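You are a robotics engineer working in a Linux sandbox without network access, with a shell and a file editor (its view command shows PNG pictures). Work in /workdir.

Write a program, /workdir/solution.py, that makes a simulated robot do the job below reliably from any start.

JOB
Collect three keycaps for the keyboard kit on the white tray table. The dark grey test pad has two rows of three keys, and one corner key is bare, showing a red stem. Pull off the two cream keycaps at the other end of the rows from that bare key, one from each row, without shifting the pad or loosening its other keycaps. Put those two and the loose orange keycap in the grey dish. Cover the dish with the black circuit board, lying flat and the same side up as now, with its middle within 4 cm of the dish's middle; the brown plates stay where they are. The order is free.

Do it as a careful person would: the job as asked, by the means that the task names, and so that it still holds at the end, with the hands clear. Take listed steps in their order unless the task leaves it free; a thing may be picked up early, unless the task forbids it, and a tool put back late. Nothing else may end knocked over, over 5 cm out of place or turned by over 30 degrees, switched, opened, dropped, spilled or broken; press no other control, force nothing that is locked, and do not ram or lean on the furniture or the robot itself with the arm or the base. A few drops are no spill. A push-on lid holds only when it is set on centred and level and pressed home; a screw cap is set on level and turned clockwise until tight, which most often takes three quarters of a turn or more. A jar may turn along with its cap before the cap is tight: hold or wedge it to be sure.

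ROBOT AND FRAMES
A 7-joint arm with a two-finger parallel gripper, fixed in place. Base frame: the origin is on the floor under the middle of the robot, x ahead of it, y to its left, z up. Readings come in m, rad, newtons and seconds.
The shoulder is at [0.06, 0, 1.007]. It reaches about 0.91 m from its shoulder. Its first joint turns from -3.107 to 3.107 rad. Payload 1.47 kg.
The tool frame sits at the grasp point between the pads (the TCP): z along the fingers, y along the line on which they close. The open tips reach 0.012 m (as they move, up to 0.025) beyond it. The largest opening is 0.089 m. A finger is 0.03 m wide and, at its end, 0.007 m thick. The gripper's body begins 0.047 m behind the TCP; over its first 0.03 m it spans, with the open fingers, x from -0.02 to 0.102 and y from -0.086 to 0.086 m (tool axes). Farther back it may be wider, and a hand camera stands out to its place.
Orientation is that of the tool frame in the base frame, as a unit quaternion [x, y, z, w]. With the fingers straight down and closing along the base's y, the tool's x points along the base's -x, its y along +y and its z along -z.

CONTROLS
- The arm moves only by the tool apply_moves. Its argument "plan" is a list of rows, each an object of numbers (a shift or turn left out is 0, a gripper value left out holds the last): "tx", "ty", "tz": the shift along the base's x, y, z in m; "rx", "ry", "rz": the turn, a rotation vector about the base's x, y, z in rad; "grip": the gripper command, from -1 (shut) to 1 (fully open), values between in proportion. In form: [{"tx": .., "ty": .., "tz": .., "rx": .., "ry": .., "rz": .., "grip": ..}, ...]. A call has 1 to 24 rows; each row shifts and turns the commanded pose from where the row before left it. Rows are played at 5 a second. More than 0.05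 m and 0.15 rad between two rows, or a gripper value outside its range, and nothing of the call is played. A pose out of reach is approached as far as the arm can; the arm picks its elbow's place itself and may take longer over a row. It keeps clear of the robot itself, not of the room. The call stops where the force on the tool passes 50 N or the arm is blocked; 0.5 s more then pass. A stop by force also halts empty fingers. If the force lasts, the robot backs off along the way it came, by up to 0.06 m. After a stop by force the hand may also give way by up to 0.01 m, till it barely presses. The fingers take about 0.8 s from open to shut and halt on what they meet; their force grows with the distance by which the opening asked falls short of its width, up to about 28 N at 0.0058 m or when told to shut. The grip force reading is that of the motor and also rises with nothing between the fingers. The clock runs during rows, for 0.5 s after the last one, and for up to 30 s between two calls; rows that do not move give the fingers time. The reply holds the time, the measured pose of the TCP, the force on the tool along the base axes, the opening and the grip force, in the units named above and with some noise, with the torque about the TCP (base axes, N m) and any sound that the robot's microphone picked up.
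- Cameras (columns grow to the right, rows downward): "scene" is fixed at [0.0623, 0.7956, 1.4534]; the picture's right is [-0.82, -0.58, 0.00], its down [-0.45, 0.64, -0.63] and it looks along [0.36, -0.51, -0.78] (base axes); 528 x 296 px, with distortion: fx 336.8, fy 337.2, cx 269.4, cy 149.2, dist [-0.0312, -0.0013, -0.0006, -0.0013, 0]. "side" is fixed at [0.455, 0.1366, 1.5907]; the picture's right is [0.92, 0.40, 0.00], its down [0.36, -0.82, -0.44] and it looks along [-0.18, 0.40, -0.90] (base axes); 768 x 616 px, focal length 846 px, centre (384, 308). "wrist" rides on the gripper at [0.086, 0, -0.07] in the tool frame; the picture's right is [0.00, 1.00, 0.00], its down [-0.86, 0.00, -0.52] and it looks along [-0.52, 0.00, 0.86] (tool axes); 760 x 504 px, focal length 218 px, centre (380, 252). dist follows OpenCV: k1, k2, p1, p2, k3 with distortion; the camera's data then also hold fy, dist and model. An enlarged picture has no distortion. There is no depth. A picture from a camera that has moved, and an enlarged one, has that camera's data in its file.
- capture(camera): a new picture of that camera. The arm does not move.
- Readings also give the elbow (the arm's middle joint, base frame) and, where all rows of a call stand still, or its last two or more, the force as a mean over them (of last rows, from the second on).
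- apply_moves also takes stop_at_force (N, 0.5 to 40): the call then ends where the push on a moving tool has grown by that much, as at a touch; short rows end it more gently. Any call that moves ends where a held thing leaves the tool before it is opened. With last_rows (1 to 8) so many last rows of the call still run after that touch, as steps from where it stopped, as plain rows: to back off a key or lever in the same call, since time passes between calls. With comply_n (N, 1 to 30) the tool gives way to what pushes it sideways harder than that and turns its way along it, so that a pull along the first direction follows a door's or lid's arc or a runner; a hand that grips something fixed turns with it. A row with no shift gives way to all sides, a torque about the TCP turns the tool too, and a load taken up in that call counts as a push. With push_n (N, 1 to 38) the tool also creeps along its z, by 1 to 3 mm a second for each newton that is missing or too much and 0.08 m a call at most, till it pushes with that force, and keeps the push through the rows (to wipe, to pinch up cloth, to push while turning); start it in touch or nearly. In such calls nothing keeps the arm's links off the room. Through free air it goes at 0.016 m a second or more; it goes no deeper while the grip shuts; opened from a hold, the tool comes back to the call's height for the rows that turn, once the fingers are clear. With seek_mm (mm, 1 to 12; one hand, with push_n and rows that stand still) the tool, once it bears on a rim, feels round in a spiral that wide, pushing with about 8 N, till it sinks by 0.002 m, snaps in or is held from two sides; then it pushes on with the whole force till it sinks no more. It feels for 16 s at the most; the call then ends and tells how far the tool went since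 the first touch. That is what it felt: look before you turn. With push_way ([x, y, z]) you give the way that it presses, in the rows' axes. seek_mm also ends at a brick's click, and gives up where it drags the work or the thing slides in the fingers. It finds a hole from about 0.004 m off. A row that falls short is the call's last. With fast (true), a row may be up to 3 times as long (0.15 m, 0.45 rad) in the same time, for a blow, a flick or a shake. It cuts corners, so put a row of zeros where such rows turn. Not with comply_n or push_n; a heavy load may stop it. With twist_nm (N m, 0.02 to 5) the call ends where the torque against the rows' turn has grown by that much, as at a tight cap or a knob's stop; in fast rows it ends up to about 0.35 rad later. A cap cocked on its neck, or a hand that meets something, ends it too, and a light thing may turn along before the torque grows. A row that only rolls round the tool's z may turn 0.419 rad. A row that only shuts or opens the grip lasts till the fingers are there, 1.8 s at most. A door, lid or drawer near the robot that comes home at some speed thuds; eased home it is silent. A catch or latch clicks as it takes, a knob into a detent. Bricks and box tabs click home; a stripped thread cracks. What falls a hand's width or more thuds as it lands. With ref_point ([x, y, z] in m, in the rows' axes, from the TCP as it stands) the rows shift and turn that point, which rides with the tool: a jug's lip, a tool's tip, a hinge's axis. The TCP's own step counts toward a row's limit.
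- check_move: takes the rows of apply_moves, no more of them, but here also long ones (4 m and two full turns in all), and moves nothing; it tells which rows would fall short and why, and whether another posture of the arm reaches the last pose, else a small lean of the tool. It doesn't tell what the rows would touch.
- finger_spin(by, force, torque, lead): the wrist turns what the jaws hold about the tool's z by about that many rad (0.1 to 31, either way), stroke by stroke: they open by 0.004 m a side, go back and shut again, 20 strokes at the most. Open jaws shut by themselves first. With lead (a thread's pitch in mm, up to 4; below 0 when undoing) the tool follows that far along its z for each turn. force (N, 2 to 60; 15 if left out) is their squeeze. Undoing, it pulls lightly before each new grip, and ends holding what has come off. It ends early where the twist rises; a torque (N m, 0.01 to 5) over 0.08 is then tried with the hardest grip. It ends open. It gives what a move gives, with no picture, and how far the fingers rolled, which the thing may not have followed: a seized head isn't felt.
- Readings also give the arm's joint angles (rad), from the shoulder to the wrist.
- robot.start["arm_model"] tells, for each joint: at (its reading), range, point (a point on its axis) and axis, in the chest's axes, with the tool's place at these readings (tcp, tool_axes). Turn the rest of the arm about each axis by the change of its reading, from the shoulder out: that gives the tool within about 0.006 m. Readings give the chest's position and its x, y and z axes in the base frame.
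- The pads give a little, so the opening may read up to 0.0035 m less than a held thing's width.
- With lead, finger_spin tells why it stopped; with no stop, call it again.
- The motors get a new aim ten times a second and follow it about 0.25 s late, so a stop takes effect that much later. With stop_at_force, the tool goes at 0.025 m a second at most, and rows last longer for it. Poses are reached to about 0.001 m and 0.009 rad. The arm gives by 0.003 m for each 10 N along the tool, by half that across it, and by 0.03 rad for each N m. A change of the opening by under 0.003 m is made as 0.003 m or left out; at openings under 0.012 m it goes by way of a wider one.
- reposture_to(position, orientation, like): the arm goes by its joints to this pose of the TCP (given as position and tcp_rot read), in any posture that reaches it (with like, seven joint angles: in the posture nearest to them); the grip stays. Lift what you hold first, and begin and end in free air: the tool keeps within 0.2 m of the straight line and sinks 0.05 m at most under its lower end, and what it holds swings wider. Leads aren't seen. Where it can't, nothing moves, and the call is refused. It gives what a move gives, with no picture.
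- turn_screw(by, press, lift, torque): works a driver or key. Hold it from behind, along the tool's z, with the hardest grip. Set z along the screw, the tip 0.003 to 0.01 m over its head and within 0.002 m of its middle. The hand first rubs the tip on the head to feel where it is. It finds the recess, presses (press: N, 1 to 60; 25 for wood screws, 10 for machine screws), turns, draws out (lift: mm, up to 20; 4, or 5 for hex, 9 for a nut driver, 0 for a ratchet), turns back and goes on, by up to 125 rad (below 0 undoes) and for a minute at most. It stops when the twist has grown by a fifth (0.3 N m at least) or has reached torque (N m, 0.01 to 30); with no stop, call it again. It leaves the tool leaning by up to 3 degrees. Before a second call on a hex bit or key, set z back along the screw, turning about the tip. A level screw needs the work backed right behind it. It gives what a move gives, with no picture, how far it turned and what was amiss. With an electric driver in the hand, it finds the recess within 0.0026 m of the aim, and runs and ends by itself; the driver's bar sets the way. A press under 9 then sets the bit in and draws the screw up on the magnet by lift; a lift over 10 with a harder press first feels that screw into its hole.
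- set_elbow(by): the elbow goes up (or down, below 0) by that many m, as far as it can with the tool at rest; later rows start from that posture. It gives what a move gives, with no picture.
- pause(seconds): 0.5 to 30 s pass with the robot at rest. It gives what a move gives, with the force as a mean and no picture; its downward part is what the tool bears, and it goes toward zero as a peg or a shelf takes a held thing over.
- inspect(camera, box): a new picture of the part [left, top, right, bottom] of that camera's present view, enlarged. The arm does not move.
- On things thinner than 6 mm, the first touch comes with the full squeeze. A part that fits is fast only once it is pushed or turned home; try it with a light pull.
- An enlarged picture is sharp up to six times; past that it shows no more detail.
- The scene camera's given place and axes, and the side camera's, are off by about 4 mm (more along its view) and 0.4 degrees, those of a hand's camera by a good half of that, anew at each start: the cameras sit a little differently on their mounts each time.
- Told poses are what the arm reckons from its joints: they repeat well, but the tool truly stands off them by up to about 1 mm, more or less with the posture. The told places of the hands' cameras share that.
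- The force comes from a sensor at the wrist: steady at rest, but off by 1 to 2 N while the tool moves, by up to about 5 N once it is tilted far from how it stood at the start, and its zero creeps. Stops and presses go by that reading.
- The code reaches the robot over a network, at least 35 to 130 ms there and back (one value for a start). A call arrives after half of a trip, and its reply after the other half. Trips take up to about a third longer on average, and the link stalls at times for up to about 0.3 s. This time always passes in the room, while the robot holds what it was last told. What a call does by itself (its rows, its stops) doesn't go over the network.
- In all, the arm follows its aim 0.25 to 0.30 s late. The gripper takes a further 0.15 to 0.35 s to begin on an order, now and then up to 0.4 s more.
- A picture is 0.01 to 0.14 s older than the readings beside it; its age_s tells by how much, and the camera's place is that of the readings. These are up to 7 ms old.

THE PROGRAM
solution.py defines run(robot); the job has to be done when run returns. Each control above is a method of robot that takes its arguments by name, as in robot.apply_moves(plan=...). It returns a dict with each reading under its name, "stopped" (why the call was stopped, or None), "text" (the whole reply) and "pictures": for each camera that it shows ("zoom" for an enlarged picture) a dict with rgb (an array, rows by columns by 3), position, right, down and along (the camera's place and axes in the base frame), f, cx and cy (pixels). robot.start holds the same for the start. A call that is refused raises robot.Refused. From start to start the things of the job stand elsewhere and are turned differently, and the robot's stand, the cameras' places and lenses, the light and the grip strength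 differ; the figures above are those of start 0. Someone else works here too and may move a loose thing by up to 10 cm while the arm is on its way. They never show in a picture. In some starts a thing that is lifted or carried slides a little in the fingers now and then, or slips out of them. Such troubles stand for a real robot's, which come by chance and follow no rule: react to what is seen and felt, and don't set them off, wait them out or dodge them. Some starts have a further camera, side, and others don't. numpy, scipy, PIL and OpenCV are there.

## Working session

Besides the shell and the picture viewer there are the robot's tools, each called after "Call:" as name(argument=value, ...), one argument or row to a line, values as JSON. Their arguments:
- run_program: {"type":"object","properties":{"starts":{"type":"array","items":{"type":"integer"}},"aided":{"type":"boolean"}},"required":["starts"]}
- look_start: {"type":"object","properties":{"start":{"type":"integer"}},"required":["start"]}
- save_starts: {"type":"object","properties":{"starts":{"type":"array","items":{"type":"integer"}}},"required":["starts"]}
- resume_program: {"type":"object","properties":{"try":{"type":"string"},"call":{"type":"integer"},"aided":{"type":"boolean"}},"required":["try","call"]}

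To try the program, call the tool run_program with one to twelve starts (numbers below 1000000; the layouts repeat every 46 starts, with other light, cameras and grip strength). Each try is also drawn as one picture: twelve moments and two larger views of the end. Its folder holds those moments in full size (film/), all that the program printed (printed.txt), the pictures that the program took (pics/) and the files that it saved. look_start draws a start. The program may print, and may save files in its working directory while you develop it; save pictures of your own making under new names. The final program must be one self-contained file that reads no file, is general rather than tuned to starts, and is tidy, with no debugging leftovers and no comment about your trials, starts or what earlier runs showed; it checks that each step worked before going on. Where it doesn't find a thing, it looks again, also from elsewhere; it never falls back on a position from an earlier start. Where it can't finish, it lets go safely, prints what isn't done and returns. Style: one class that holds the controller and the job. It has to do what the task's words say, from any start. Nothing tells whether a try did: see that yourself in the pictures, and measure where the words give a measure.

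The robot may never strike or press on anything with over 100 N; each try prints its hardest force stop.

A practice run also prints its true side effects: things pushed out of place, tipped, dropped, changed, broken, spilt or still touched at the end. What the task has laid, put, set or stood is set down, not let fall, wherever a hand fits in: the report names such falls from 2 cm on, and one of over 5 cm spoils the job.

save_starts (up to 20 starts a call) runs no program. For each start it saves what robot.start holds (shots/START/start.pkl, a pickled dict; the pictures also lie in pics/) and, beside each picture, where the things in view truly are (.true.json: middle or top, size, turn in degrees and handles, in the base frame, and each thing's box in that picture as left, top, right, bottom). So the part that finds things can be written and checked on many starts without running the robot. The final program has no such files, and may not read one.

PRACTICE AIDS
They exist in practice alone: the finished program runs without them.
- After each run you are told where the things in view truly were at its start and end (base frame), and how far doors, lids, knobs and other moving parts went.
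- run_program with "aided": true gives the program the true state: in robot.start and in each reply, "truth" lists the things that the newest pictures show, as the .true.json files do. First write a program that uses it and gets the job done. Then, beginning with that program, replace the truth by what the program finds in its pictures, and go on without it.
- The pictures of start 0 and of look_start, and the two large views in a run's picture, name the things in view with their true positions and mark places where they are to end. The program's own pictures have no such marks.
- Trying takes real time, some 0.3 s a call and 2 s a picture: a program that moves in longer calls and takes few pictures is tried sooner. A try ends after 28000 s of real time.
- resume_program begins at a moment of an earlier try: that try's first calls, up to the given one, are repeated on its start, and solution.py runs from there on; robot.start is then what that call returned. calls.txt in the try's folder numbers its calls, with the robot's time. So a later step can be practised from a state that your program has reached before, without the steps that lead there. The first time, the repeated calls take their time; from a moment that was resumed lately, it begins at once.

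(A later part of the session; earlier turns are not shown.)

Call:
run_program(
  starts=[7,8,26,30,33,37,41,42,43,45,47],
  aided=true,
)

```text
start 7: the program ran to its end; ended at 32 s after 25 calls; force stops 0; side effects: none; picture: runs/010_start7/film.png
truly, at the start (base frame, m): keycap four middle [0.544, 0.439, 0.766], turned -90.0 degrees; test dish top [0.455, 0.5, 0.744], turned -90.0 degrees; keycap one middle [0.563, 0.439, 0.766], turned -90.0 degrees; orange keycap middle [0.48, 0.393, 0.744], turned -30.0 degrees; black circuit board middle [0.337, 0.518, 0.747], turned -90.0 degrees; grey test dish middle [0.455, 0.5, 0.749], turned -90.0 degrees; six-key test pad middle [0.58, 0.421, 0.752], turned -90.0 degrees; kitchen scale middle [0.07, 0.38, 0.749], turned -90.0 degrees; black probe middle [0.057, 0.576, 0.745], turned 0.0 degrees; red probe middle [0.057, 0.621, 0.745], turned -1.0 degrees; kitchen scale tare button middle [-0.016, 0.325, 0.759], slid to -0.0 (shut 0.0, open 0.002); brown stepped plate middle [0.336, 0.516, 0.744], turned -90.0 degrees; brown stepped plate middle [0.336, 0.516, 0.741], turned -90.0 degrees; meter dial middle [0.068, 0.72, 0.777], turned to 0.0 degrees (shut 0.0, open 100.0); green multimeter middle [0.08, 0.72, 0.755], turned -90.0 degrees; audio jack middle [0.293, 0.657, 0.743], turned -97.0 degrees
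truly, at the end (base frame, m): keycap four middle [0.544, 0.439, 0.766], turned -90.0 degrees; test dish top [0.455, 0.5, 0.744], turned -90.0 degrees; keycap one middle [0.563, 0.439, 0.766], turned -90.0 degrees; orange keycap middle [0.48, 0.393, 0.744], turned -30.0 degrees; black circuit board middle [0.337, 0.518, 0.747], turned -90.0 degrees; grey test dish middle [0.455, 0.5, 0.749], turned -90.0 degrees; six-key test pad middle [0.58, 0.421, 0.752], turned -90.0 degrees; brown stepped plate middle [0.336, 0.516, 0.744], turned -90.0 degrees; brown stepped plate middle [0.336, 0.516, 0.741], turned -90.0 degrees; narrow red and cream diode strip middle [0.334, 0.655, 0.742], turned -177.0 degrees; audio jack middle [0.293, 0.657, 0.743], turned -97.0 degrees; reset switch middle [0.285, 0.665, 0.743], turned -114.0 degrees; wide clear parts bag middle [0.336, 0.683, 0.743]; short light strip middle [0.282, 0.682, 0.741], turned -89.0 degrees; 12-way socket strip middle [0.285, 0.687, 0.742], turned -89.0 degrees; 12-way socket strip middle [0.298, 0.692, 0.742], turned -83.0 degrees
truly, parts that move: kitchen scale tare button slides from 0 (shut) to 2 (open) mm: -0 at the start, -0 to -0 on the way, -0 at the end; meter dial turns from 0 (shut) to 100 (open) degrees: 0 at the start, 0 to 0 on the way, 0 at the end; test key six slides from 0 (shut) to 4 (open) mm: -0 at the start, -0 to -0 on the way, -0 at the end

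start 8: the program ran to its end; ended at 35 s after 25 calls; force stops 0; side effects: none; picture: runs/010_start8/film.png
truly, at the start (base frame, m): keycap four middle [0.507, 0.411, 0.765], turned 85.0 degrees; test dish top [0.355, 0.5, 0.744], turned -90.0 degrees; keycap one middle [0.488, 0.413, 0.765], turned 85.0 degrees; orange keycap middle [0.324, 0.374, 0.744], turned 30.0 degrees; black circuit board middle [0.237, 0.518, 0.747], turned -90.0 degrees; grey test dish middle [0.355, 0.5, 0.749], turned -90.0 degrees; six-key test pad middle [0.474, 0.433, 0.751], turned 85.0 degrees; black probe middle [-0.043, 0.576, 0.745], turned 0.0 degrees; kitchen scale middle [-0.03, 0.38, 0.749], turned -90.0 degrees; red probe middle [-0.043, 0.621, 0.745], turned -1.0 degrees; kitchen scale tare button middle [-0.116, 0.325, 0.759], slid to -0.0 (shut 0.0, open 0.002); meter dial middle [-0.032, 0.72, 0.777], turned to 0.0 degrees (shut 0.0, open 100.0); green multimeter middle [-0.02, 0.72, 0.755], turned -90.0 degrees; red test lead middle [-0.172, 0.664, 0.743]; black test lead middle [-0.209, 0.657, 0.742]; sponge middle [-0.25, 0.325, 0.756]
truly, at the end (base frame, m): keycap four middle [0.507, 0.411, 0.765], turned 85.0 degrees; test dish top [0.355, 0.5, 0.744], turned -90.0 degrees; keycap one middle [0.488, 0.413, 0.765], turned 85.0 degrees; orange keycap middle [0.324, 0.374, 0.744], turned 30.0 degrees; black circuit board middle [0.237, 0.518, 0.747], turned -90.0 degrees; grey test dish middle [0.355, 0.5, 0.749], turned -90.0 degrees; six-key test pad middle [0.474, 0.433, 0.751], turned 85.0 degrees; brown stepped plate middle [0.236, 0.516, 0.744], turned -90.0 degrees; brown stepped plate middle [0.236, 0.516, 0.741],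 turned -90.0 degrees; narrow red and cream diode strip middle [0.234, 0.655, 0.742], turned -177.0 degrees; audio jack middle [0.193, 0.657, 0.743], turned -97.0 degrees; wide clear parts bag middle [0.236, 0.683, 0.743]; 12-way socket strip middle [0.185, 0.687, 0.742], turned -89.0 degrees; 12-way socket strip middle [0.198, 0.692, 0.742], turned -83.0 degrees; square grey pouch middle [0.24, 0.698, 0.746], turned -84.0 degrees; audio jack middle [0.192, 0.694, 0.743], turned -83.0 degrees
truly, parts that move: kitchen scale tare button slides from 0 (shut) to 2 (open) mm: -0 at the start, -0 to -0 on the way, -0 at the end; meter dial turns from 0 (shut) to 100 (open) degrees: 0 at the start, 0 to 0 on the way, 0 at the end; test key six slides from 0 (shut) to 4 (open) mm: -0 at the start, -0 to -0 on the way, -0 at the end

start 26: the program ran to its end; ended at 28 s after 24 calls; force stops 0; side effects: none; picture: runs/010_start26/film.png
truly, at the start (base frame, m): keycap four middle [0.551, 0.465, 0.765], turned 0.0 degrees; test dish top [0.444, 0.601, 0.744], turned -90.0 degrees; keycap one middle [0.551, 0.484, 0.765], turned 0.0 degrees; orange keycap middle [0.465, 0.46, 0.744], turned -130.0 degrees; black circuit board middle [0.337, 0.568, 0.747], turned -90.0 degrees; grey test dish middle [0.444, 0.601, 0.749], turned -90.0 degrees; six-key test pad middle [0.57, 0.5, 0.751], turned 0.0 degrees; kitchen scale middle [0.07, 0.43, 0.749], turned -90.0 degrees; kitchen scale tare button middle [-0.016, 0.375, 0.759], slid to -0.0 (shut 0.0, open 0.002); brown stepped plate middle [0.336, 0.566, 0.744], turned -90.0 degrees; brown stepped plate middle [0.336, 0.566, 0.741], turned -90.0 degrees
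truly, at the end (base frame, m): keycap four middle [0.551, 0.465, 0.765], turned 0.0 degrees; test dish top [0.444, 0.601, 0.744], turned -90.0 degrees; keycap one middle [0.551, 0.484, 0.765], turned 0.0 degrees; orange keycap middle [0.465, 0.46, 0.744], turned -130.0 degrees; black circuit board middle [0.337, 0.568, 0.747], turned -90.0 degrees; grey test dish middle [0.444, 0.601, 0.749], turned -90.0 degrees; six-key test pad middle [0.57, 0.5, 0.751], turned 0.0 degrees; brown stepped plate middle [0.336, 0.566, 0.744], turned -90.0 degrees; brown stepped plate middle [0.336, 0.566, 0.741], turned -90.0 degrees; narrow red and cream diode strip middle [0.334, 0.705, 0.742], turned -177.0 degrees; audio jack middle [0.293, 0.707, 0.743], turned -97.0 degrees; reset switch middle [0.285, 0.715, 0.743], turned -114.0 degrees; wide clear parts bag middle [0.336, 0.733, 0.743]; short light strip middle [0.282, 0.732, 0.741], turned -89.0 degrees; 12-way socket strip middle [0.285, 0.737, 0.742], turned -89.0 degrees; 12-way socket strip middle [0.298, 0.742, 0.742], turned -83.0 degrees
truly, parts that move: kitchen scale tare button slides from 0 (shut) to 2 (open) mm: -0 at the start, -0 to -0 on the way, -0 at the end; test key six slides from 0 (shut) to 4 (open) mm: -0 at the start, -0 to -0 on the way, -0 at the end

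start 30: the program ran to its end; ended at 29 s after 24 calls; force stops 0; side effects: none; picture: runs/010_start30/film.png
truly, at the start (base frame, m): keycap four middle [0.551, 0.415, 0.765], turned 0.0 degrees; test dish top [0.455, 0.5, 0.744], turned -90.0 degrees; keycap one middle [0.551, 0.434, 0.765], turned 0.0 degrees; orange keycap middle [0.498, 0.37, 0.745], turned 32.0 degrees; black circuit board middle [0.336, 0.518, 0.747], turned -90.0 degrees; grey test dish middle [0.455, 0.5, 0.749], turned -90.0 degrees; six-key test pad middle [0.57, 0.45, 0.751], turned 0.0 degrees; black probe middle [0.057, 0.576, 0.745], turned 0.0 degrees; red probe middle [0.057, 0.621, 0.745], turned -1.0 degrees; kitchen scale middle [0.07, 0.38, 0.749], turned -90.0 degrees; meter dial middle [0.068, 0.72, 0.777], turned to 0.0 degrees (shut 0.0, open 100.0); red test lead middle [-0.073, 0.664, 0.743]; black test lead middle [-0.109, 0.657, 0.742]; kitchen scale tare button middle [-0.016, 0.325, 0.759], slid to -0.0 (shut 0.0, open 0.002); green multimeter middle [0.08, 0.72, 0.755], turned -90.0 degrees; sponge middle [-0.15, 0.325, 0.756]
truly, at the end (base frame, m): keycap four middle [0.551, 0.415, 0.765], turned 0.0 degrees; test dish top [0.455, 0.5, 0.744], turned -90.0 degrees; keycap one middle [0.551, 0.434, 0.765], turned 0.0 degrees; orange keycap middle [0.498, 0.37, 0.745], turned 32.0 degrees; black circuit board middle [0.336, 0.518, 0.747], turned -90.0 degrees; grey test dish middle [0.455, 0.5, 0.749], turned -90.0 degrees; six-key test pad middle [0.57, 0.45, 0.751], turned 0.0 degrees; brown stepped plate middle [0.336, 0.516, 0.744], turned -90.0 degrees; brown stepped plate middle [0.336, 0.516, 0.741], turned -90.0 degrees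; narrow red and cream diode strip middle [0.334, 0.655, 0.742], turned -177.0 degrees; audio jack middle [0.293, 0.657, 0.743], turned -97.0 degrees; reset switch middle [0.285, 0.665, 0.743], turned -114.0 degrees; wide clear parts bag middle [0.336, 0.683, 0.743]; short light strip middle [0.282, 0.682, 0.741], turned -89.0 degrees; 12-way socket strip middle [0.285, 0.687, 0.742], turned -89.0 degrees; 12-way socket strip middle [0.298, 0.692, 0.742], turned -83.0 degrees
truly, parts that move: meter dial turns from 0 (shut) to 100 (open) degrees: 0 at the start, 0 to 0 on the way, 0 at the end; kitchen scale tare button slides from 0 (shut) to 2 (open) mm: -0 at the start, -0 to -0 on the way, -0 at the end; test key six slides from 0 (shut) to 4 (open) mm: -0 at the start, -0 to -0 on the way, -0 at the end

start 33: the program ran to its end; ended at 28 s after 24 calls; force stops 0; side effects: none; picture: runs/010_start33/film.png
truly, at the start (base frame, m): keycap four middle [0.401, 0.515, 0.765], turned 0.0 degrees; test dish top [0.305, 0.6, 0.744], turned -90.0 degrees; keycap one middle [0.401, 0.534, 0.765], turned 0.0 degrees; orange keycap middle [0.317, 0.507, 0.744], turned -123.0 degrees; black circuit board middle [0.187, 0.618, 0.747], turned -90.0 degrees; grey test dish middle [0.305, 0.6, 0.749], turned -90.0 degrees; six-key test pad middle [0.42, 0.55, 0.751], turned 0.0 degrees; striped scarf middle [0.606, 0.271, 0.776]; keycap five middle [0.42, 0.515, 0.765], turned 0.0 degrees; test key six middle [0.439, 0.515, 0.762], slid to -0.0 (shut 0.0, open 0.004); keycap three middle [0.439, 0.534, 0.765], turned 0.0 degrees; keycap two middle [0.42, 0.534, 0.765], turned 0.0 degrees; brown storage carton middle [0.77, 0.28, 0.828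], turned -91.0 degrees; flat pin box middle [0.556, 0.518, 0.703], turned -110.0 degrees; black shawl middle [0.638, 0.315, 0.671]; six-key test pad cord middle [0.43, 0.635, 0.766]
truly, at the end (base frame, m): keycap four middle [0.401, 0.515, 0.765], turned 0.0 degrees; test dish top [0.305, 0.6, 0.744], turned -90.0 degrees; keycap one middle [0.401, 0.534, 0.765], turned 0.0 degrees; orange keycap middle [0.317, 0.507, 0.744], turned -123.0 degrees; black circuit board middle [0.187, 0.618, 0.747], turned -90.0 degrees; grey test dish middle [0.305, 0.6, 0.749], turned -90.0 degrees; six-key test pad middle [0.42, 0.55, 0.751], turned 0.0 degrees; brown stepped plate middle [0.186, 0.616, 0.744], turned -90.0 degrees; brown stepped plate middle [0.186, 0.616, 0.741], turned -90.0 degrees; narrow red and cream diode strip middle [0.184, 0.755, 0.742], turned -177.0 degrees; audio jack middle [0.143, 0.757, 0.743], turned -97.0 degrees; reset switch middle [0.135, 0.765, 0.743], turned -114.0 degrees; wide clear parts bag middle [0.186, 0.783, 0.743]; short light strip middle [0.132, 0.782, 0.741], turned -89.0 degrees; 12-way socket strip middle [0.135, 0.787, 0.742], turned -89.0 degrees; 12-way socket strip middle [0.148, 0.792, 0.742], turned -83.0 degrees
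truly, parts that move: test key six slides from 0 (shut) to 4 (open) mm: -0 at the start, -0 to -0 on the way, -0 at the end

start 37: the program ran to its end; ended at 28 s after 24 calls; force stops 0; side effects: none; picture: runs/010_start37/film.png
truly, at the start (base frame, m): keycap four middle [0.301, 0.415, 0.765], turned 0.0 degrees; test dish top [0.205, 0.5, 0.744], turned -90.0 degrees; keycap one middle [0.301, 0.434, 0.765], turned 0.0 degrees; orange keycap middle [0.209, 0.417, 0.744], turned -159.0 degrees; black circuit board middle [0.087, 0.518, 0.747], turned -90.0 degrees; grey test dish middle [0.205, 0.5, 0.749], turned -90.0 degrees; six-key test pad middle [0.32, 0.45, 0.751], turned 0.0 degrees; striped scarf middle [0.506, 0.171, 0.776]; keycap five middle [0.32, 0.415, 0.765], turned 0.0 degrees; test key six middle [0.339, 0.415, 0.762], slid to -0.0 (shut 0.0, open 0.004); brown storage carton middle [0.67, 0.18, 0.828], turned -91.0 degrees; keycap three middle [0.339, 0.434, 0.765], turned 0.0 degrees; keycap two middle [0.32, 0.434, 0.765], turned 0.0 degrees; black shawl middle [0.538, 0.215, 0.671]; flat pin box middle [0.456, 0.418, 0.703], turned -110.0 degrees; white eraser middle [0.45, 0.481, 0.706], turned -90.0 degrees
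truly, at the end (base frame, m): keycap four middle [0.301, 0.415, 0.765], turned 0.0 degrees; test dish top [0.205, 0.5, 0.744], turned -90.0 degrees; keycap one middle [0.301, 0.434, 0.765], turned 0.0 degrees; orange keycap middle [0.209, 0.417, 0.744], turned -159.0 degrees; black circuit board middle [0.087, 0.518, 0.747], turned -90.0 degrees; grey test dish middle [0.205, 0.5, 0.749], turned -90.0 degrees; six-key test pad middle [0.32, 0.45, 0.751], turned 0.0 degrees; brown stepped plate middle [0.086, 0.516, 0.744], turned -90.0 degrees; brown stepped plate middle [0.086, 0.516, 0.741], turned -90.0 degrees; narrow red and cream diode strip middle [0.084, 0.655, 0.742], turned -177.0 degrees; audio jack middle [0.043, 0.657, 0.743], turned -97.0 degrees; reset switch middle [0.035, 0.665, 0.743], turned -114.0 degrees; wide clear parts bag middle [0.086, 0.683, 0.743]; short light strip middle [0.032, 0.682, 0.741], turned -89.0 degrees; 12-way socket strip middle [0.035, 0.687, 0.742], turned -89.0 degrees; 12-way socket strip middle [0.048, 0.692, 0.742], turned -83.0 degrees
truly, parts that move: test key six slides from 0 (shut) to 4 (open) mm: -0 at the start, -0 to -0 on the way, -0 at the end

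start 41: the program ran to its end; ended at 34 s after 25 calls; force stops 0; side effects: none; picture: runs/010_start41/film.png
truly, at the start (base frame, m): keycap four middle [0.513, 0.47, 0.765], turned 101.0 degrees; test dish top [0.353, 0.5, 0.744], turned -90.0 degrees; keycap one middle [0.495, 0.466, 0.765], turned 101.0 degrees; orange keycap middle [0.304, 0.372, 0.744], turned 21.0 degrees; black circuit board middle [0.236, 0.518, 0.747], turned -90.0 degrees; grey test dish middle [0.353, 0.5, 0.749], turned -90.0 degrees; six-key test pad middle [0.475, 0.482, 0.751], turned 101.0 degrees; black probe middle [-0.043, 0.576, 0.745], turned 0.0 degrees; kitchen scale middle [-0.03, 0.38, 0.749], turned -90.0 degrees; red probe middle [-0.043, 0.621, 0.745], turned -1.0 degrees; meter dial middle [-0.032, 0.72, 0.777], turned to 0.0 degrees (shut 0.0, open 100.0); brown stepped plate middle [0.236, 0.516, 0.744], turned -90.0 degrees; brown stepped plate middle [0.236, 0.516, 0.741], turned -90.0 degrees; green multimeter middle [-0.02, 0.72, 0.755], turned -90.0 degrees; audio jack middle [0.193, 0.657, 0.743], turned -97.0 degrees; reset switch middle [0.185, 0.665, 0.743], turned -114.0 degrees
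truly, at the end (base frame, m): keycap four middle [0.513, 0.47, 0.765], turned 101.0 degrees; test dish top [0.353, 0.5, 0.744], turned -90.0 degrees; keycap one middle [0.495, 0.466, 0.765], turned 101.0 degrees; orange keycap middle [0.304, 0.372, 0.744], turned 21.0 degrees; black circuit board middle [0.236, 0.518, 0.747], turned -90.0 degrees; grey test dish middle [0.353, 0.5, 0.749], turned -90.0 degrees; six-key test pad middle [0.475, 0.482, 0.751], turned 101.0 degrees; brown stepped plate middle [0.236, 0.516, 0.744], turned -90.0 degrees; brown stepped plate middle [0.236, 0.516, 0.741], turned -90.0 degrees; narrow red and cream diode strip middle [0.234, 0.655, 0.742], turned -177.0 degrees; audio jack middle [0.193, 0.657, 0.743], turned -97.0 degrees; reset switch middle [0.185, 0.665, 0.743], turned -114.0 degrees; wide clear parts bag middle [0.236, 0.683, 0.743]; brass standoff middle [0.192, 0.679, 0.742], turned -85.0 degrees; short light strip middle [0.182, 0.682, 0.741], turned -89.0 degrees; 12-way socket strip middle [0.185, 0.687, 0.742], turned -89.0 degrees
truly, parts that move: meter dial turns from 0 (shut) to 100 (open) degrees: 0 at the start, 0 to 0 on the way, 0 at the end; test key six slides from 0 (shut) to 4 (open) mm: -0 at the start, -0 to -0 on the way, -0 at the end

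start 42: the program ran to its end; ended at 28 s after 24 calls; force stops 0; side effects: none; picture: runs/010_start42/film.png
truly, at the start (base frame, m): keycap four middle [0.551, 0.415, 0.765], turned 0.0 degrees; test dish top [0.455, 0.5, 0.744], turned -90.0 degrees; keycap one middle [0.551, 0.434, 0.765], turned 0.0 degrees; orange keycap middle [0.441, 0.371, 0.745], turned -54.0 degrees; black circuit board middle [0.337, 0.518, 0.747], turned -90.0 degrees; grey test dish middle [0.455, 0.5, 0.749], turned -90.0 degrees; six-key test pad middle [0.57, 0.45, 0.751], turned 0.0 degrees; keycap five middle [0.57, 0.415, 0.765], turned 0.0 degrees; test key six middle [0.589, 0.415, 0.762], slid to -0.0 (shut 0.0, open 0.004); keycap two middle [0.57, 0.434, 0.765], turned 0.0 degrees; keycap three middle [0.589, 0.434, 0.765], turned 0.0 degrees
truly, at the end (base frame, m): keycap four middle [0.551, 0.415, 0.765], turned 0.0 degrees; test dish top [0.455, 0.5, 0.744], turned -90.0 degrees; keycap one middle [0.551, 0.434, 0.765], turned 0.0 degrees; orange keycap middle [0.441, 0.371, 0.745], turned -54.0 degrees; black circuit board middle [0.337, 0.518, 0.747], turned -90.0 degrees; grey test dish middle [0.455, 0.5, 0.749], turned -90.0 degrees; six-key test pad middle [0.57, 0.45, 0.751], turned 0.0 degrees; brown stepped plate middle [0.336, 0.516, 0.744], turned -90.0 degrees; brown stepped plate middle [0.336, 0.516, 0.741], turned -90.0 degrees; narrow red and cream diode strip middle [0.334, 0.655, 0.742], turned -177.0 degrees; audio jack middle [0.293, 0.657, 0.743], turned -97.0 degrees; reset switch middle [0.285, 0.665, 0.743], turned -114.0 degrees; wide clear parts bag middle [0.336, 0.683, 0.743]; short light strip middle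 [0.282, 0.682, 0.741], turned -89.0 degrees; 12-way socket strip middle [0.285, 0.687, 0.742], turned -89.0 degrees; 12-way socket strip middle [0.298, 0.692, 0.742], turned -83.0 degrees
truly, parts that move: test key six slides from 0 (shut) to 4 (open) mm: -0 at the start, -0 to -0 on the way, -0 at the end

start 43: the program ran to its end; ended at 28 s after 24 calls; force stops 0; side effects: none; picture: runs/010_start43/film.png
truly, at the start (base frame, m): keycap four middle [0.501, 0.415, 0.765], turned 0.0 degrees; test dish top [0.409, 0.554, 0.744], turned 91.0 degrees; keycap one middle [0.501, 0.434, 0.765], turned 0.0 degrees; orange keycap middle [0.374, 0.377, 0.744], turned 158.0 degrees; black circuit board middle [0.286, 0.518, 0.747], turned -90.0 degrees; grey test dish middle [0.409, 0.554, 0.749], turned 91.0 degrees; six-key test pad middle [0.52, 0.45, 0.751], turned 0.0 degrees; kitchen scale middle [0.02, 0.38, 0.749], turned -90.0 degrees; brown stepped plate middle [0.286, 0.516, 0.744], turned -90.0 degrees; brown stepped plate middle [0.286, 0.516, 0.741], turned -90.0 degrees; kitchen scale tare button middle [-0.066, 0.325, 0.759], slid to -0.0 (shut 0.0, open 0.002); keycap five middle [0.52, 0.415, 0.765], turned 0.0 degrees; keycap two middle [0.52, 0.434, 0.765], turned 0.0 degrees; keycap three middle [0.539, 0.434, 0.765], turned 0.0 degrees; black probe middle [0.007, 0.576, 0.745], turned 0.0 degrees; audio jack middle [0.243, 0.657, 0.743], turned -97.0 degrees
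truly, at the end (base frame, m): keycap four middle [0.501, 0.415, 0.765], turned 0.0 degrees; test dish top [0.409, 0.554, 0.744], turned 91.0 degrees; keycap one middle [0.501, 0.434, 0.765], turned 0.0 degrees; orange keycap middle [0.374, 0.377, 0.744], turned 158.0 degrees; black circuit board middle [0.286, 0.518, 0.747], turned -90.0 degrees; grey test dish middle [0.409, 0.554, 0.749], turned 91.0 degrees; six-key test pad middle [0.52, 0.45, 0.751], turned 0.0 degrees; brown stepped plate middle [0.286, 0.516, 0.744], turned -90.0 degrees; brown stepped plate middle [0.286, 0.516, 0.741], turned -90.0 degrees; narrow red and cream diode strip middle [0.284, 0.655, 0.742], turned -177.0 degrees; audio jack middle [0.243, 0.657, 0.743], turned -97.0 degrees; wide clear parts bag middle [0.286, 0.683, 0.743]; short light strip middle [0.232, 0.682, 0.741], turned -89.0 degrees; 12-way socket strip middle [0.235, 0.687, 0.742], turned -89.0 degrees; 12-way socket strip middle [0.248, 0.692, 0.742], turned -83.0 degrees; square grey pouch middle [0.29, 0.698, 0.746], turned -84.0 degrees
truly, parts that move: kitchen scale tare button slides from 0 (shut) to 2 (open) mm: -0 at the start, -0 to -0 on the way, -0 at the end; test key six slides from 0 (shut) to 4 (open) mm: -0 at the start, -0 to -0 on the way, -0 at the end

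start 45: the program ran to its end; ended at 27 s after 24 calls; force stops 0; side effects: none; picture: runs/010_start45/film.png
truly, at the start (base frame, m): keycap four middle [0.562, 0.391, 0.765], turned 1.0 degrees; test dish top [0.455, 0.5, 0.744], turned -90.0 degrees; keycap one middle [0.561, 0.41, 0.765], turned 1.0 degrees; orange keycap middle [0.48, 0.367, 0.744], turned -89.0 degrees; black circuit board middle [0.337, 0.518, 0.747], turned -90.0 degrees; grey test dish middle [0.455, 0.5, 0.749], turned -90.0 degrees; six-key test pad middle [0.58, 0.427, 0.751], turned 1.0 degrees; brown stepped plate middle [0.336, 0.516, 0.744], turned -90.0 degrees; brown stepped plate middle [0.336, 0.516, 0.741], turned -90.0 degrees; keycap five middle [0.581, 0.392, 0.765], turned 1.0 degrees; keycap two middle [0.58, 0.411, 0.765], turned 1.0 degrees; test key six middle [0.6, 0.392, 0.762], slid to -0.0 (shut 0.0, open 0.004); keycap three middle [0.599, 0.411, 0.765], turned 1.0 degrees; kitchen scale middle [0.07, 0.38, 0.749], turned -90.0 degrees; six-key test pad cord middle [0.562, 0.516, 0.758]; narrow red and cream diode strip middle [0.334, 0.655, 0.742], turned -177.0 degrees
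truly, at the end (base frame, m): keycap four middle [0.562, 0.391, 0.765], turned 1.0 degrees; test dish top [0.455, 0.5, 0.744], turned -90.0 degrees; keycap one middle [0.561, 0.41, 0.765], turned 1.0 degrees; orange keycap middle [0.48, 0.367, 0.744], turned -89.0 degrees; black circuit board middle [0.337, 0.518, 0.747], turned -90.0 degrees; grey test dish middle [0.455, 0.5, 0.749], turned -90.0 degrees; six-key test pad middle [0.58, 0.427, 0.751], turned 1.0 degrees; brown stepped plate middle [0.336, 0.516, 0.744], turned -90.0 degrees; brown stepped plate middle [0.336, 0.516, 0.741], turned -90.0 degrees; narrow red and cream diode strip middle [0.334, 0.655, 0.742], turned -177.0 degrees; audio jack middle [0.293, 0.657, 0.743], turned -97.0 degrees; wide clear parts bag middle [0.336, 0.683, 0.743]; short light strip middle [0.282, 0.682, 0.741], turned -89.0 degrees; 12-way socket strip middle [0.285, 0.687, 0.742], turned -89.0 degrees; 12-way socket strip middle [0.298, 0.692, 0.742], turned -83.0 degrees; square grey pouch middle [0.34, 0.698, 0.746], turned -84.0 degrees
truly, parts that move: test key six slides from 0 (shut) to 4 (open) mm: -0 at the start, -0 to -0 on the way, -0 at the end

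start 47: the program ran to its end; ended at 28 s after 24 calls; force stops 0; side effects: none; picture: runs/010_start47/film.png
truly, at the start (base frame, m): keycap four middle [0.451, 0.465, 0.765], turned 0.0 degrees; test dish top [0.361, 0.627, 0.744], turned -91.0 degrees; keycap one middle [0.451, 0.484, 0.765], turned 0.0 degrees; orange keycap middle [0.338, 0.468, 0.744], turned 92.0 degrees; black circuit board middle [0.237, 0.568, 0.747], turned -90.0 degrees; grey test dish middle [0.361, 0.627, 0.749], turned -91.0 degrees; six-key test pad middle [0.47, 0.5, 0.751], turned 0.0 degrees; brown stepped plate middle [0.236, 0.566, 0.744], turned -90.0 degrees; brown stepped plate middle [0.236, 0.566, 0.741], turned -90.0 degrees; kitchen scale middle [-0.03, 0.43, 0.749], turned -90.0 degrees; black probe middle [-0.043, 0.626, 0.745], turned 0.0 degrees; audio jack middle [0.193, 0.707, 0.743], turned -97.0 degrees; kitchen scale tare button middle [-0.116, 0.375, 0.759], slid to -0.0 (shut 0.0, open 0.002); reset switch middle [0.185, 0.715, 0.743], turned -114.0 degrees; narrow red and cream diode strip middle [0.234, 0.705, 0.742], turned -177.0 degrees; brass standoff middle [0.192, 0.729, 0.742], turned -85.0 degrees
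truly, at the end (base frame, m): keycap four middle [0.451, 0.465, 0.765], turned 0.0 degrees; test dish top [0.361, 0.627, 0.744], turned -91.0 degrees; keycap one middle [0.451, 0.484, 0.765], turned 0.0 degrees; orange keycap middle [0.338, 0.468, 0.744], turned 92.0 degrees; black circuit board middle [0.237, 0.568, 0.747], turned -90.0 degrees; grey test dish middle [0.361, 0.627, 0.749], turned -91.0 degrees; six-key test pad middle [0.47, 0.5, 0.751], turned 0.0 degrees; brown stepped plate middle [0.236, 0.566, 0.744], turned -90.0 degrees; brown stepped plate middle [0.236, 0.566, 0.741], turned -90.0 degrees; narrow red and cream diode strip middle [0.234, 0.705, 0.742], turned -177.0 degrees; audio jack middle [0.193, 0.707, 0.743], turned -97.0 degrees; reset switch middle [0.185, 0.715, 0.743], turned -114.0 degrees; wide clear parts bag middle [0.236, 0.733, 0.743]; brass standoff middle [0.192, 0.729, 0.742], turned -85.0 degrees; short light strip middle [0.182, 0.732, 0.741], turned -89.0 degrees; 12-way socket strip middle [0.185, 0.737, 0.742], turned -89.0 degrees
truly, parts that move: kitchen scale tare button slides from 0 (shut) to 2 (open) mm: -0 at the start, -0 to -0 on the way, -0 at the end; test key six slides from 0 (shut) to 4 (open) mm: -0 at the start, -0 to -0 on the way, -0 at the end
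```

```bash
cd /workdir; ls; ls dev runs; cat dev/common.py; cat dev/collect.py; cat dev/mont.py
```

```text
dev
pics
runs
shots
solution.py
start0
dev:
base.py
collect.py
common.py
m.png
m2.png
m3.png
mont.py
o.png
side0.png
side1.png
side2.png

runs:
004_start2
005_start2
006_start2
007_start2
008_start0
008_start26
008_start30
008_start33
008_start37
008_start41
008_start42
008_start43
008_start45
008_start47
008_start7
008_start8
009_start0
010_start26
010_start30
010_start33
010_start37
010_start41
010_start42
010_start43
010_start45
010_start47
010_start7
010_start8
import json,pickle,glob,os,numpy as np,cv2
def load(i):
    s=pickle.load(open(f'/workdir/shots/{i}/start.pkl','rb'))
    T={}
    for f in glob.glob(f'/workdir/shots/{i}/pics/*.true.json'):
        for t in json.load(open(f))['things']: T.setdefault(t['name'],t)
    return s,T
def project(c,P):
    P=np.atleast_2d(P)-np.array(c['position']); z=P@np.array(c['along']); x=P@np.array(c['right'])/z; y=P@np.array(c['down'])/z
    if 'dist' in c:
        k1,k2,p1,p2,k3=c['dist']; r=x*x+y*y; g=1+k1*r+k2*r*r+k3*r**3
        x,y=x*g+2*p1*x*y+p2*(r+2*x*x), y*g+p1*(r+2*y*y)+2*p2*x*y
    return np.stack([c['f']*x+c['cx'],c.get('fy',c['f'])*y+c['cy']],1),z
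def ortho(c,x0,x1,y0,y1,z,res):
    xs=np.arange(x0,x1,res); ys=np.arange(y1,y0,-res); X,Y=np.meshgrid(xs,ys)
    uv,d=project(c,np.stack([X.ravel(),Y.ravel(),np.full(X.size,z)],1)); uv[d<0.01]=-10
    m=uv.reshape(*X.shape,2).astype(np.float32)
    return cv2.remap(c['rgb'],m[...,0]-.5,m[...,1]-.5,cv2.INTER_CUBIC)
def pic(path):
    c=json.load(open(path+'.json')); c={k:(np.array(v) if isinstance(v,list) else v) for k,v in c.items()}
    c['rgb']=cv2.imread(path+'.png')[:,:,::-1].copy(); return c
import numpy as np, cv2, pickle
from scipy.spatial.transform import Rotation as Rot
DOWN=Rot.from_quat([0,1,0,0])
LOG=open('log.txt','w')
def wrap(a): return (a+np.pi)%(2*np.pi)-np.pi
def tool(yaw): return Rot.from_rotvec([0,0,yaw])*DOWN
class C:
    def __init__(s,robot):
        s.robot=robot; s.now=robot.start; s.p=np.array(s.now['position']); s.R=Rot.from_quat(s.now['tcp_rot']); s.T={}; s.data={}; s.note(s.now)
    def note(s,o):
        if 'position' in o: s.now=o
        for t in o.get('truth',[]):
            old=s.T.get(t['name'])
            if old and 'centre' in t and t['name'] in ('orange keycap','grey test dish','black circuit board','six-key test pad') and np.linalg.norm(np.subtract(old['centre'],t['centre']))>0.004: print('MOVED',s.now['clock'],t['name'],old['centre'],t['centre'],t.get('yaw'),s.now['position'])
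            s.T[t['name']]=t
        return o
    def inreach(s,p):
        p=np.array(p,float); S=np.array([0.06,0]); r=np.sqrt(0.635**2-(p[2]+0.247-1.007)**2)+0.076; d=p[:2]-S; n=np.linalg.norm(d)
        if n>r: p[:2]=S+d*r/n
        return p
    def move(s,p,R):
        p=np.array(p,float); az=lambda q:np.arctan2(q[1],q[0]-0.06)
        rel=R*s.R.inv(); x=rel.apply([1,0,0]); dy=np.arctan2(x[1],x[0]); j=s.now['joint angles'][6]+wrap(az(p)-az(s.p))
        dy=min((dy+k*2*np.pi for k in (-1,0,1)),key=lambda a:abs(a)+100*max(0,abs(j-a)-2.95))
        tilt=(Rot.from_rotvec([0,0,-dy])*rel).as_rotvec()
        n=max(1,int(np.ceil(max(np.linalg.norm(p-s.p)/0.04,(abs(dy)+np.linalg.norm(tilt))/0.14))))
        Rs=[Rot.from_rotvec([0,0,dy*i/n])*Rot.from_rotvec(tilt*i/n) for i in range(n+1)]
        rows=[dict(zip(['tx','ty','tz','rx','ry','rz'],map(float,np.r_[(p-s.p)/n,(b*a.inv()).as_rotvec()]))) for a,b in zip(Rs,Rs[1:])]+[{'tx':0.0}]
        for i in range(0,len(rows),24): o=s.note(s.robot.apply_moves(plan=rows[i:i+24]))
        s.p,s.R=p,R; e=np.linalg.norm(p-o['position']); a=(R*Rot.from_quat(o['tcp_rot']).inv()).magnitude()
        print('move',np.round(p,3),'err %.4f %.4f'%(e,a),'j',o['joint angles'],'pred %.2f'%(j-dy),file=LOG,flush=True)
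        if e>0.004 or a>0.03: print(o['text']); s.p=np.array(o['position']); s.R=Rot.from_quat(o['tcp_rot'])
    def shot(s,name,P=None,half=None):
        if P is None: o=s.note(s.robot.capture(camera='wrist')); c=o['pictures']['wrist']
        else:
            R=Rot.from_quat(s.now['tcp_rot']); pos=np.array(s.now['position'])+R.apply([0.086,0,-0.071]); A=R.apply([[0,1,0],[-0.856,0,-0.517],[-0.517,0,0.856]])
            a=np.linspace(0,2*np.pi,16); Q=(np.array(P)+half*np.c_[np.cos(a),np.sin(a),0*a]-pos)@A.T; uv=218.5*Q[:,:2]/Q[:,2:]+[380,252]
            lo=np.clip(uv.min(0),0,[760,504]); hi=np.clip(uv.max(0),0,[760,504])
            o=s.note(s.robot.inspect(camera='wrist',box=[int(lo[0]),int(lo[1]),int(hi[0]),int(hi[1])])); c=o['pictures']['zoom']
        s.data[name]=dict(c,tcp=np.array(s.now['position']),rot=np.array(s.now['tcp_rot']),truth={k:dict(v) for k,v in s.T.items()})
def run(robot):
    c=C(robot); b=np.array(c.T['black circuit board']['centre'])
    c.move(c.inreach([b[0]+0.09,b[1]-0.08,0.99]),tool(0)); c.shot('survey0')
    c.move(c.inreach([b[0]+0.15,b[1]-0.08,0.94]),tool(0)); c.shot('survey1')
    pad=c.T['six-key test pad']; yaw=np.radians(pad['yaw']); k=(np.array(c.T['keycap four']['centre'])+c.T['keycap one']['centre'])/2+[0.019*np.cos(yaw),0.019*np.sin(yaw),0.004]
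    sg=1 if wrap(yaw)>1 else -1
    c.move(c.inreach(k+[0,0,0.12]),tool(yaw+sg*np.pi)); c.shot('keys0',k,0.055)
    for i,a in enumerate([np.pi,np.pi/2,0]):
        c.move(c.inreach(k+[0,0,0.06]),tool(yaw+sg*a)); c.shot('keys%d'%(i+1),k,0.045)
    c.move(c.inreach(k+[0,0,0.1]),tool(0))
    o=np.array(c.T['orange keycap']['centre'])
    c.move(c.inreach(o+[0,0,0.12]),tool(0)); c.shot('orange0',o,0.09)
    o=np.array(c.T['orange keycap']['centre'])
    c.move(c.inreach(o+[0.04,0,0.055]),tool(0)); c.shot('orange1',o,0.05)
    d=np.array(c.T['grey test dish']['centre'])
    c.move(c.inreach(d+[0.04,0,0.11]),tool(0)); c.shot('dish0',d,0.1)
    b=np.array(c.T['black circuit board']['centre'])
    c.move(c.inreach(b+[0,0,0.12]),tool(-np.pi/2)); c.shot('board0',b,0.115); c.shot('wide')
    c.move(c.inreach(b+[0,0,0.04]),tool(-np.pi/2)); c.shot('board1',b,0.065)
    pickle.dump(c.data,open('data.pkl','wb'))
import sys,cv2,numpy as np
out,cols,w=sys.argv[1],int(sys.argv[2]),int(sys.argv[3]); ims=[]
for f in sys.argv[4:]:
    im=cv2.imread(f); s=w/im.shape[1]; im=cv2.resize(im,None,fx=s,fy=s,interpolation=cv2.INTER_AREA if s<1 else cv2.INTER_CUBIC); cv2.putText(im,'/'.join(f.split('/')[-3:]).replace('pics/','')[:-4],(3,14),0,.5,(0,255,255),1); ims.append(im)
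H=max(i.shape[0] for i in ims); ims=[np.pad(i,((0,H-i.shape[0]),(0,w-i.shape[1]),(0,0))) for i in ims]
while len(ims)%cols: ims.append(np.zeros_like(ims[0]))
cv2.imwrite(out,np.vstack([np.hstack(ims[j:j+cols]) for j in range(0,len(ims),cols)]))
```

```bash
cd /workdir; cat dev/base.py; cat runs/010_start7/log.txt; ls runs/010_start7 runs/010_start7/pics
```

```text
import numpy as np, cv2, pickle, time
from scipy.spatial.transform import Rotation as Rot
DOWN=Rot.from_quat([0,1,0,0])
def Rz(a): return Rot.from_rotvec([0,0,a])
def ext(w): return 0.012+np.sqrt(0.055**2-(w/2-0.009)**2)-0.042039
def gcmd(w): return float(np.clip(w/0.0888*2-1,-1,1))
class D:
    def __init__(s,robot):
        s.r=robot; s.last=robot.start; s.p=np.array(s.last['position']); s.R=Rot.from_quat(s.last['tcp_rot']); s.T={}; s.up(s.last); s.n=0
    def up(s,o):
        s.last=o
        for t in o.get('truth',[]) or []: s.T[t['name']]=t
        return o
    def say(s,tag=''):
        o=s.last; print(tag,'t',o['clock'],'p',o['position'],'F',o['ft_force'],'M',o['wrist_torque'],'w',o['gripper_width'],'gf',o['gripper_force'],'stop',o['stopped'], {k:v for k,v in o.items() if 'sound' in k or 'mean' in k})
    def sync(s):
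        s.p=np.array(s.last['position']); s.R=Rot.from_quat(s.last['tcp_rot'])
    def go(s,p=None,R=None,w=None,step=0.04,hold=0,**kw):
        p=s.p if p is None else np.array(p,float); R=s.R if R is None else R
        d=p-s.p; rv=(R*s.R.inv()).as_rotvec()
        n=max(1,int(np.ceil(max(np.linalg.norm(d)/step,np.linalg.norm(rv)/0.14))))
        row=dict(zip(['tx','ty','tz','rx','ry','rz'],map(float,np.r_[d,rv]/n)))
        if w is not None: row['grip']=gcmd(w)
        rows=[row]*n+[{'tx':0.0}]*hold
        while rows:
            o=s.up(s.r.apply_moves(plan=rows[:24],**kw)); rows=rows[24:]
            if o['stopped']: s.sync(); return o
        s.p,s.R=p,R
        return o
    def cap(s,cam='wrist'):
        return s.up(s.r.capture(camera=cam))['pictures'][cam]
    def zoom(s,P,half,cam='wrist',c=None):
        c=c or s.cap(cam); d=np.array(P)-c['position']; z=d@c['along']; u=c['f']*(d@c['right'])/z+c['cx']; v=c['f']*(d@c['down'])/z+c['cy']; h=c['f']*half/z
        H,W=c['rgb'].shape[:2]
        o=s.up(s.r.inspect(camera=cam,box=[int(max(0,u-h*1.5)),int(max(0,v-h)),int(min(W,u+h*1.5)),int(min(H,v+h))]))
        return o['pictures']['zoom']
    def camat(s,P,R,dist):
        "TCP position that puts P on the camera axis at this distance"
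        return np.array(P)-R.apply(np.array([0.086,0,-0.07])+dist*np.array([-0.518,0,0.855]))
def tr(d,*names):
    d.cap()
    print('     ',' | '.join(f"{t['name'][-8:]} {t.get('centre')} {t.get('yaw')} {t.get('tilt')}" for t in d.last['truth'] if any(t['name'].endswith(n) for n in names)))
KEYS=('four','one','five','two','test pad')
move [0.427 0.438 0.99 ] err 0.0009 0.0035 j [1.072, 0.344, -0.243, 1.541, 0.086, 1.267, -2.323] pred -2.27
move [0.487 0.438 0.94 ] err 0.0006 0.0028 j [0.972, 0.52, -0.234, 1.426, 0.124, 1.211, -2.416] pred -2.40
move [0.554 0.42  0.89 ] err 0.0022 0.0040 j [1.278, 0.93, -0.977, 1.236, 0.752, 1.34, 1.909] pred 2.20
move [0.554 0.42  0.83 ] err 0.0029 0.0063 j [1.274, 0.991, -0.923, 1.3, 0.789, 1.222, 1.883] pred 1.91
move [0.554 0.42  0.83 ] err 0.0023 0.0020 j [1.159, 0.887, -0.696, 1.319, 0.579, 1.138, 0.405] pred 0.31
move [0.554 0.42  0.83 ] err 0.0025 0.0024 j [1.0, 0.808, -0.431, 1.332, 0.347, 1.075, -1.052] pred -1.17
move [0.554 0.42  0.87 ] err 0.0026 0.0049 j [0.796, 0.719, -0.133, 1.302, 0.094, 1.126, -2.491] pred -2.62
move [0.48  0.393 0.864] err 0.0022 0.0035 j [0.895, 0.466, -0.168, 1.733, 0.089, 0.949, -2.449] pred -2.44
move [0.52  0.393 0.799] err 0.0028 0.0035 j [0.824, 0.661, -0.141, 1.62, 0.11, 0.869, -2.503] pred -2.49
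move [0.495 0.5   0.859] err 0.0021 0.0035 j [0.939, 0.792, -0.129, 1.213, 0.098, 1.143, -2.337] pred -2.36
move [0.337 0.518 0.867] err 0.0015 0.0049 j [1.426, 0.529, -0.421, 1.669, 0.25, 0.993, -0.653] pred -0.54
move [0.337 0.518 0.787] err 0.0021 0.0035 j [1.384, 0.651, -0.358, 1.719, 0.295, 0.822, -0.684] pred -0.65
runs/010_start7:
calls.txt
data.pkl
film
film.png
log.txt
pics
printed.txt
solution.py

runs/010_start7/pics:
000_scene.json
000_scene.png
000_side.json
000_side.png
000_wrist.json
000_wrist.png
002_wrist.json
002_wrist.png
004_wrist.json
004_wrist.png
008_zoom.json
008_zoom.png
010_zoom.json
010_zoom.png
013_zoom.json
013_zoom.png
015_zoom.json
015_zoom.png
019_zoom.json
019_zoom.png
021_zoom.json
021_zoom.png
023_zoom.json
023_zoom.png
026_zoom.json
026_zoom.png
027_wrist.json
027_wrist.png
029_zoom.json
029_zoom.png
```

```bash
cd /workdir; python3 dev/mont.py dev/m.png 3 620 runs/010_start7/pics/0{00_scene,02_wrist,04_wrist,08_zoom,10_zoom,13_zoom,15_zoom,19_zoom,21_zoom,23_zoom,26_zoom,29_zoom}.png; python3 dev/mont.py dev/m2.png 3 620 runs/009_start0/pics/000_scene.png $(ls runs/009_start0/pics/0*_{wrist,zoom}.png | sort | grep -v 000_ | head -11)
```

```text
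(no output)
```

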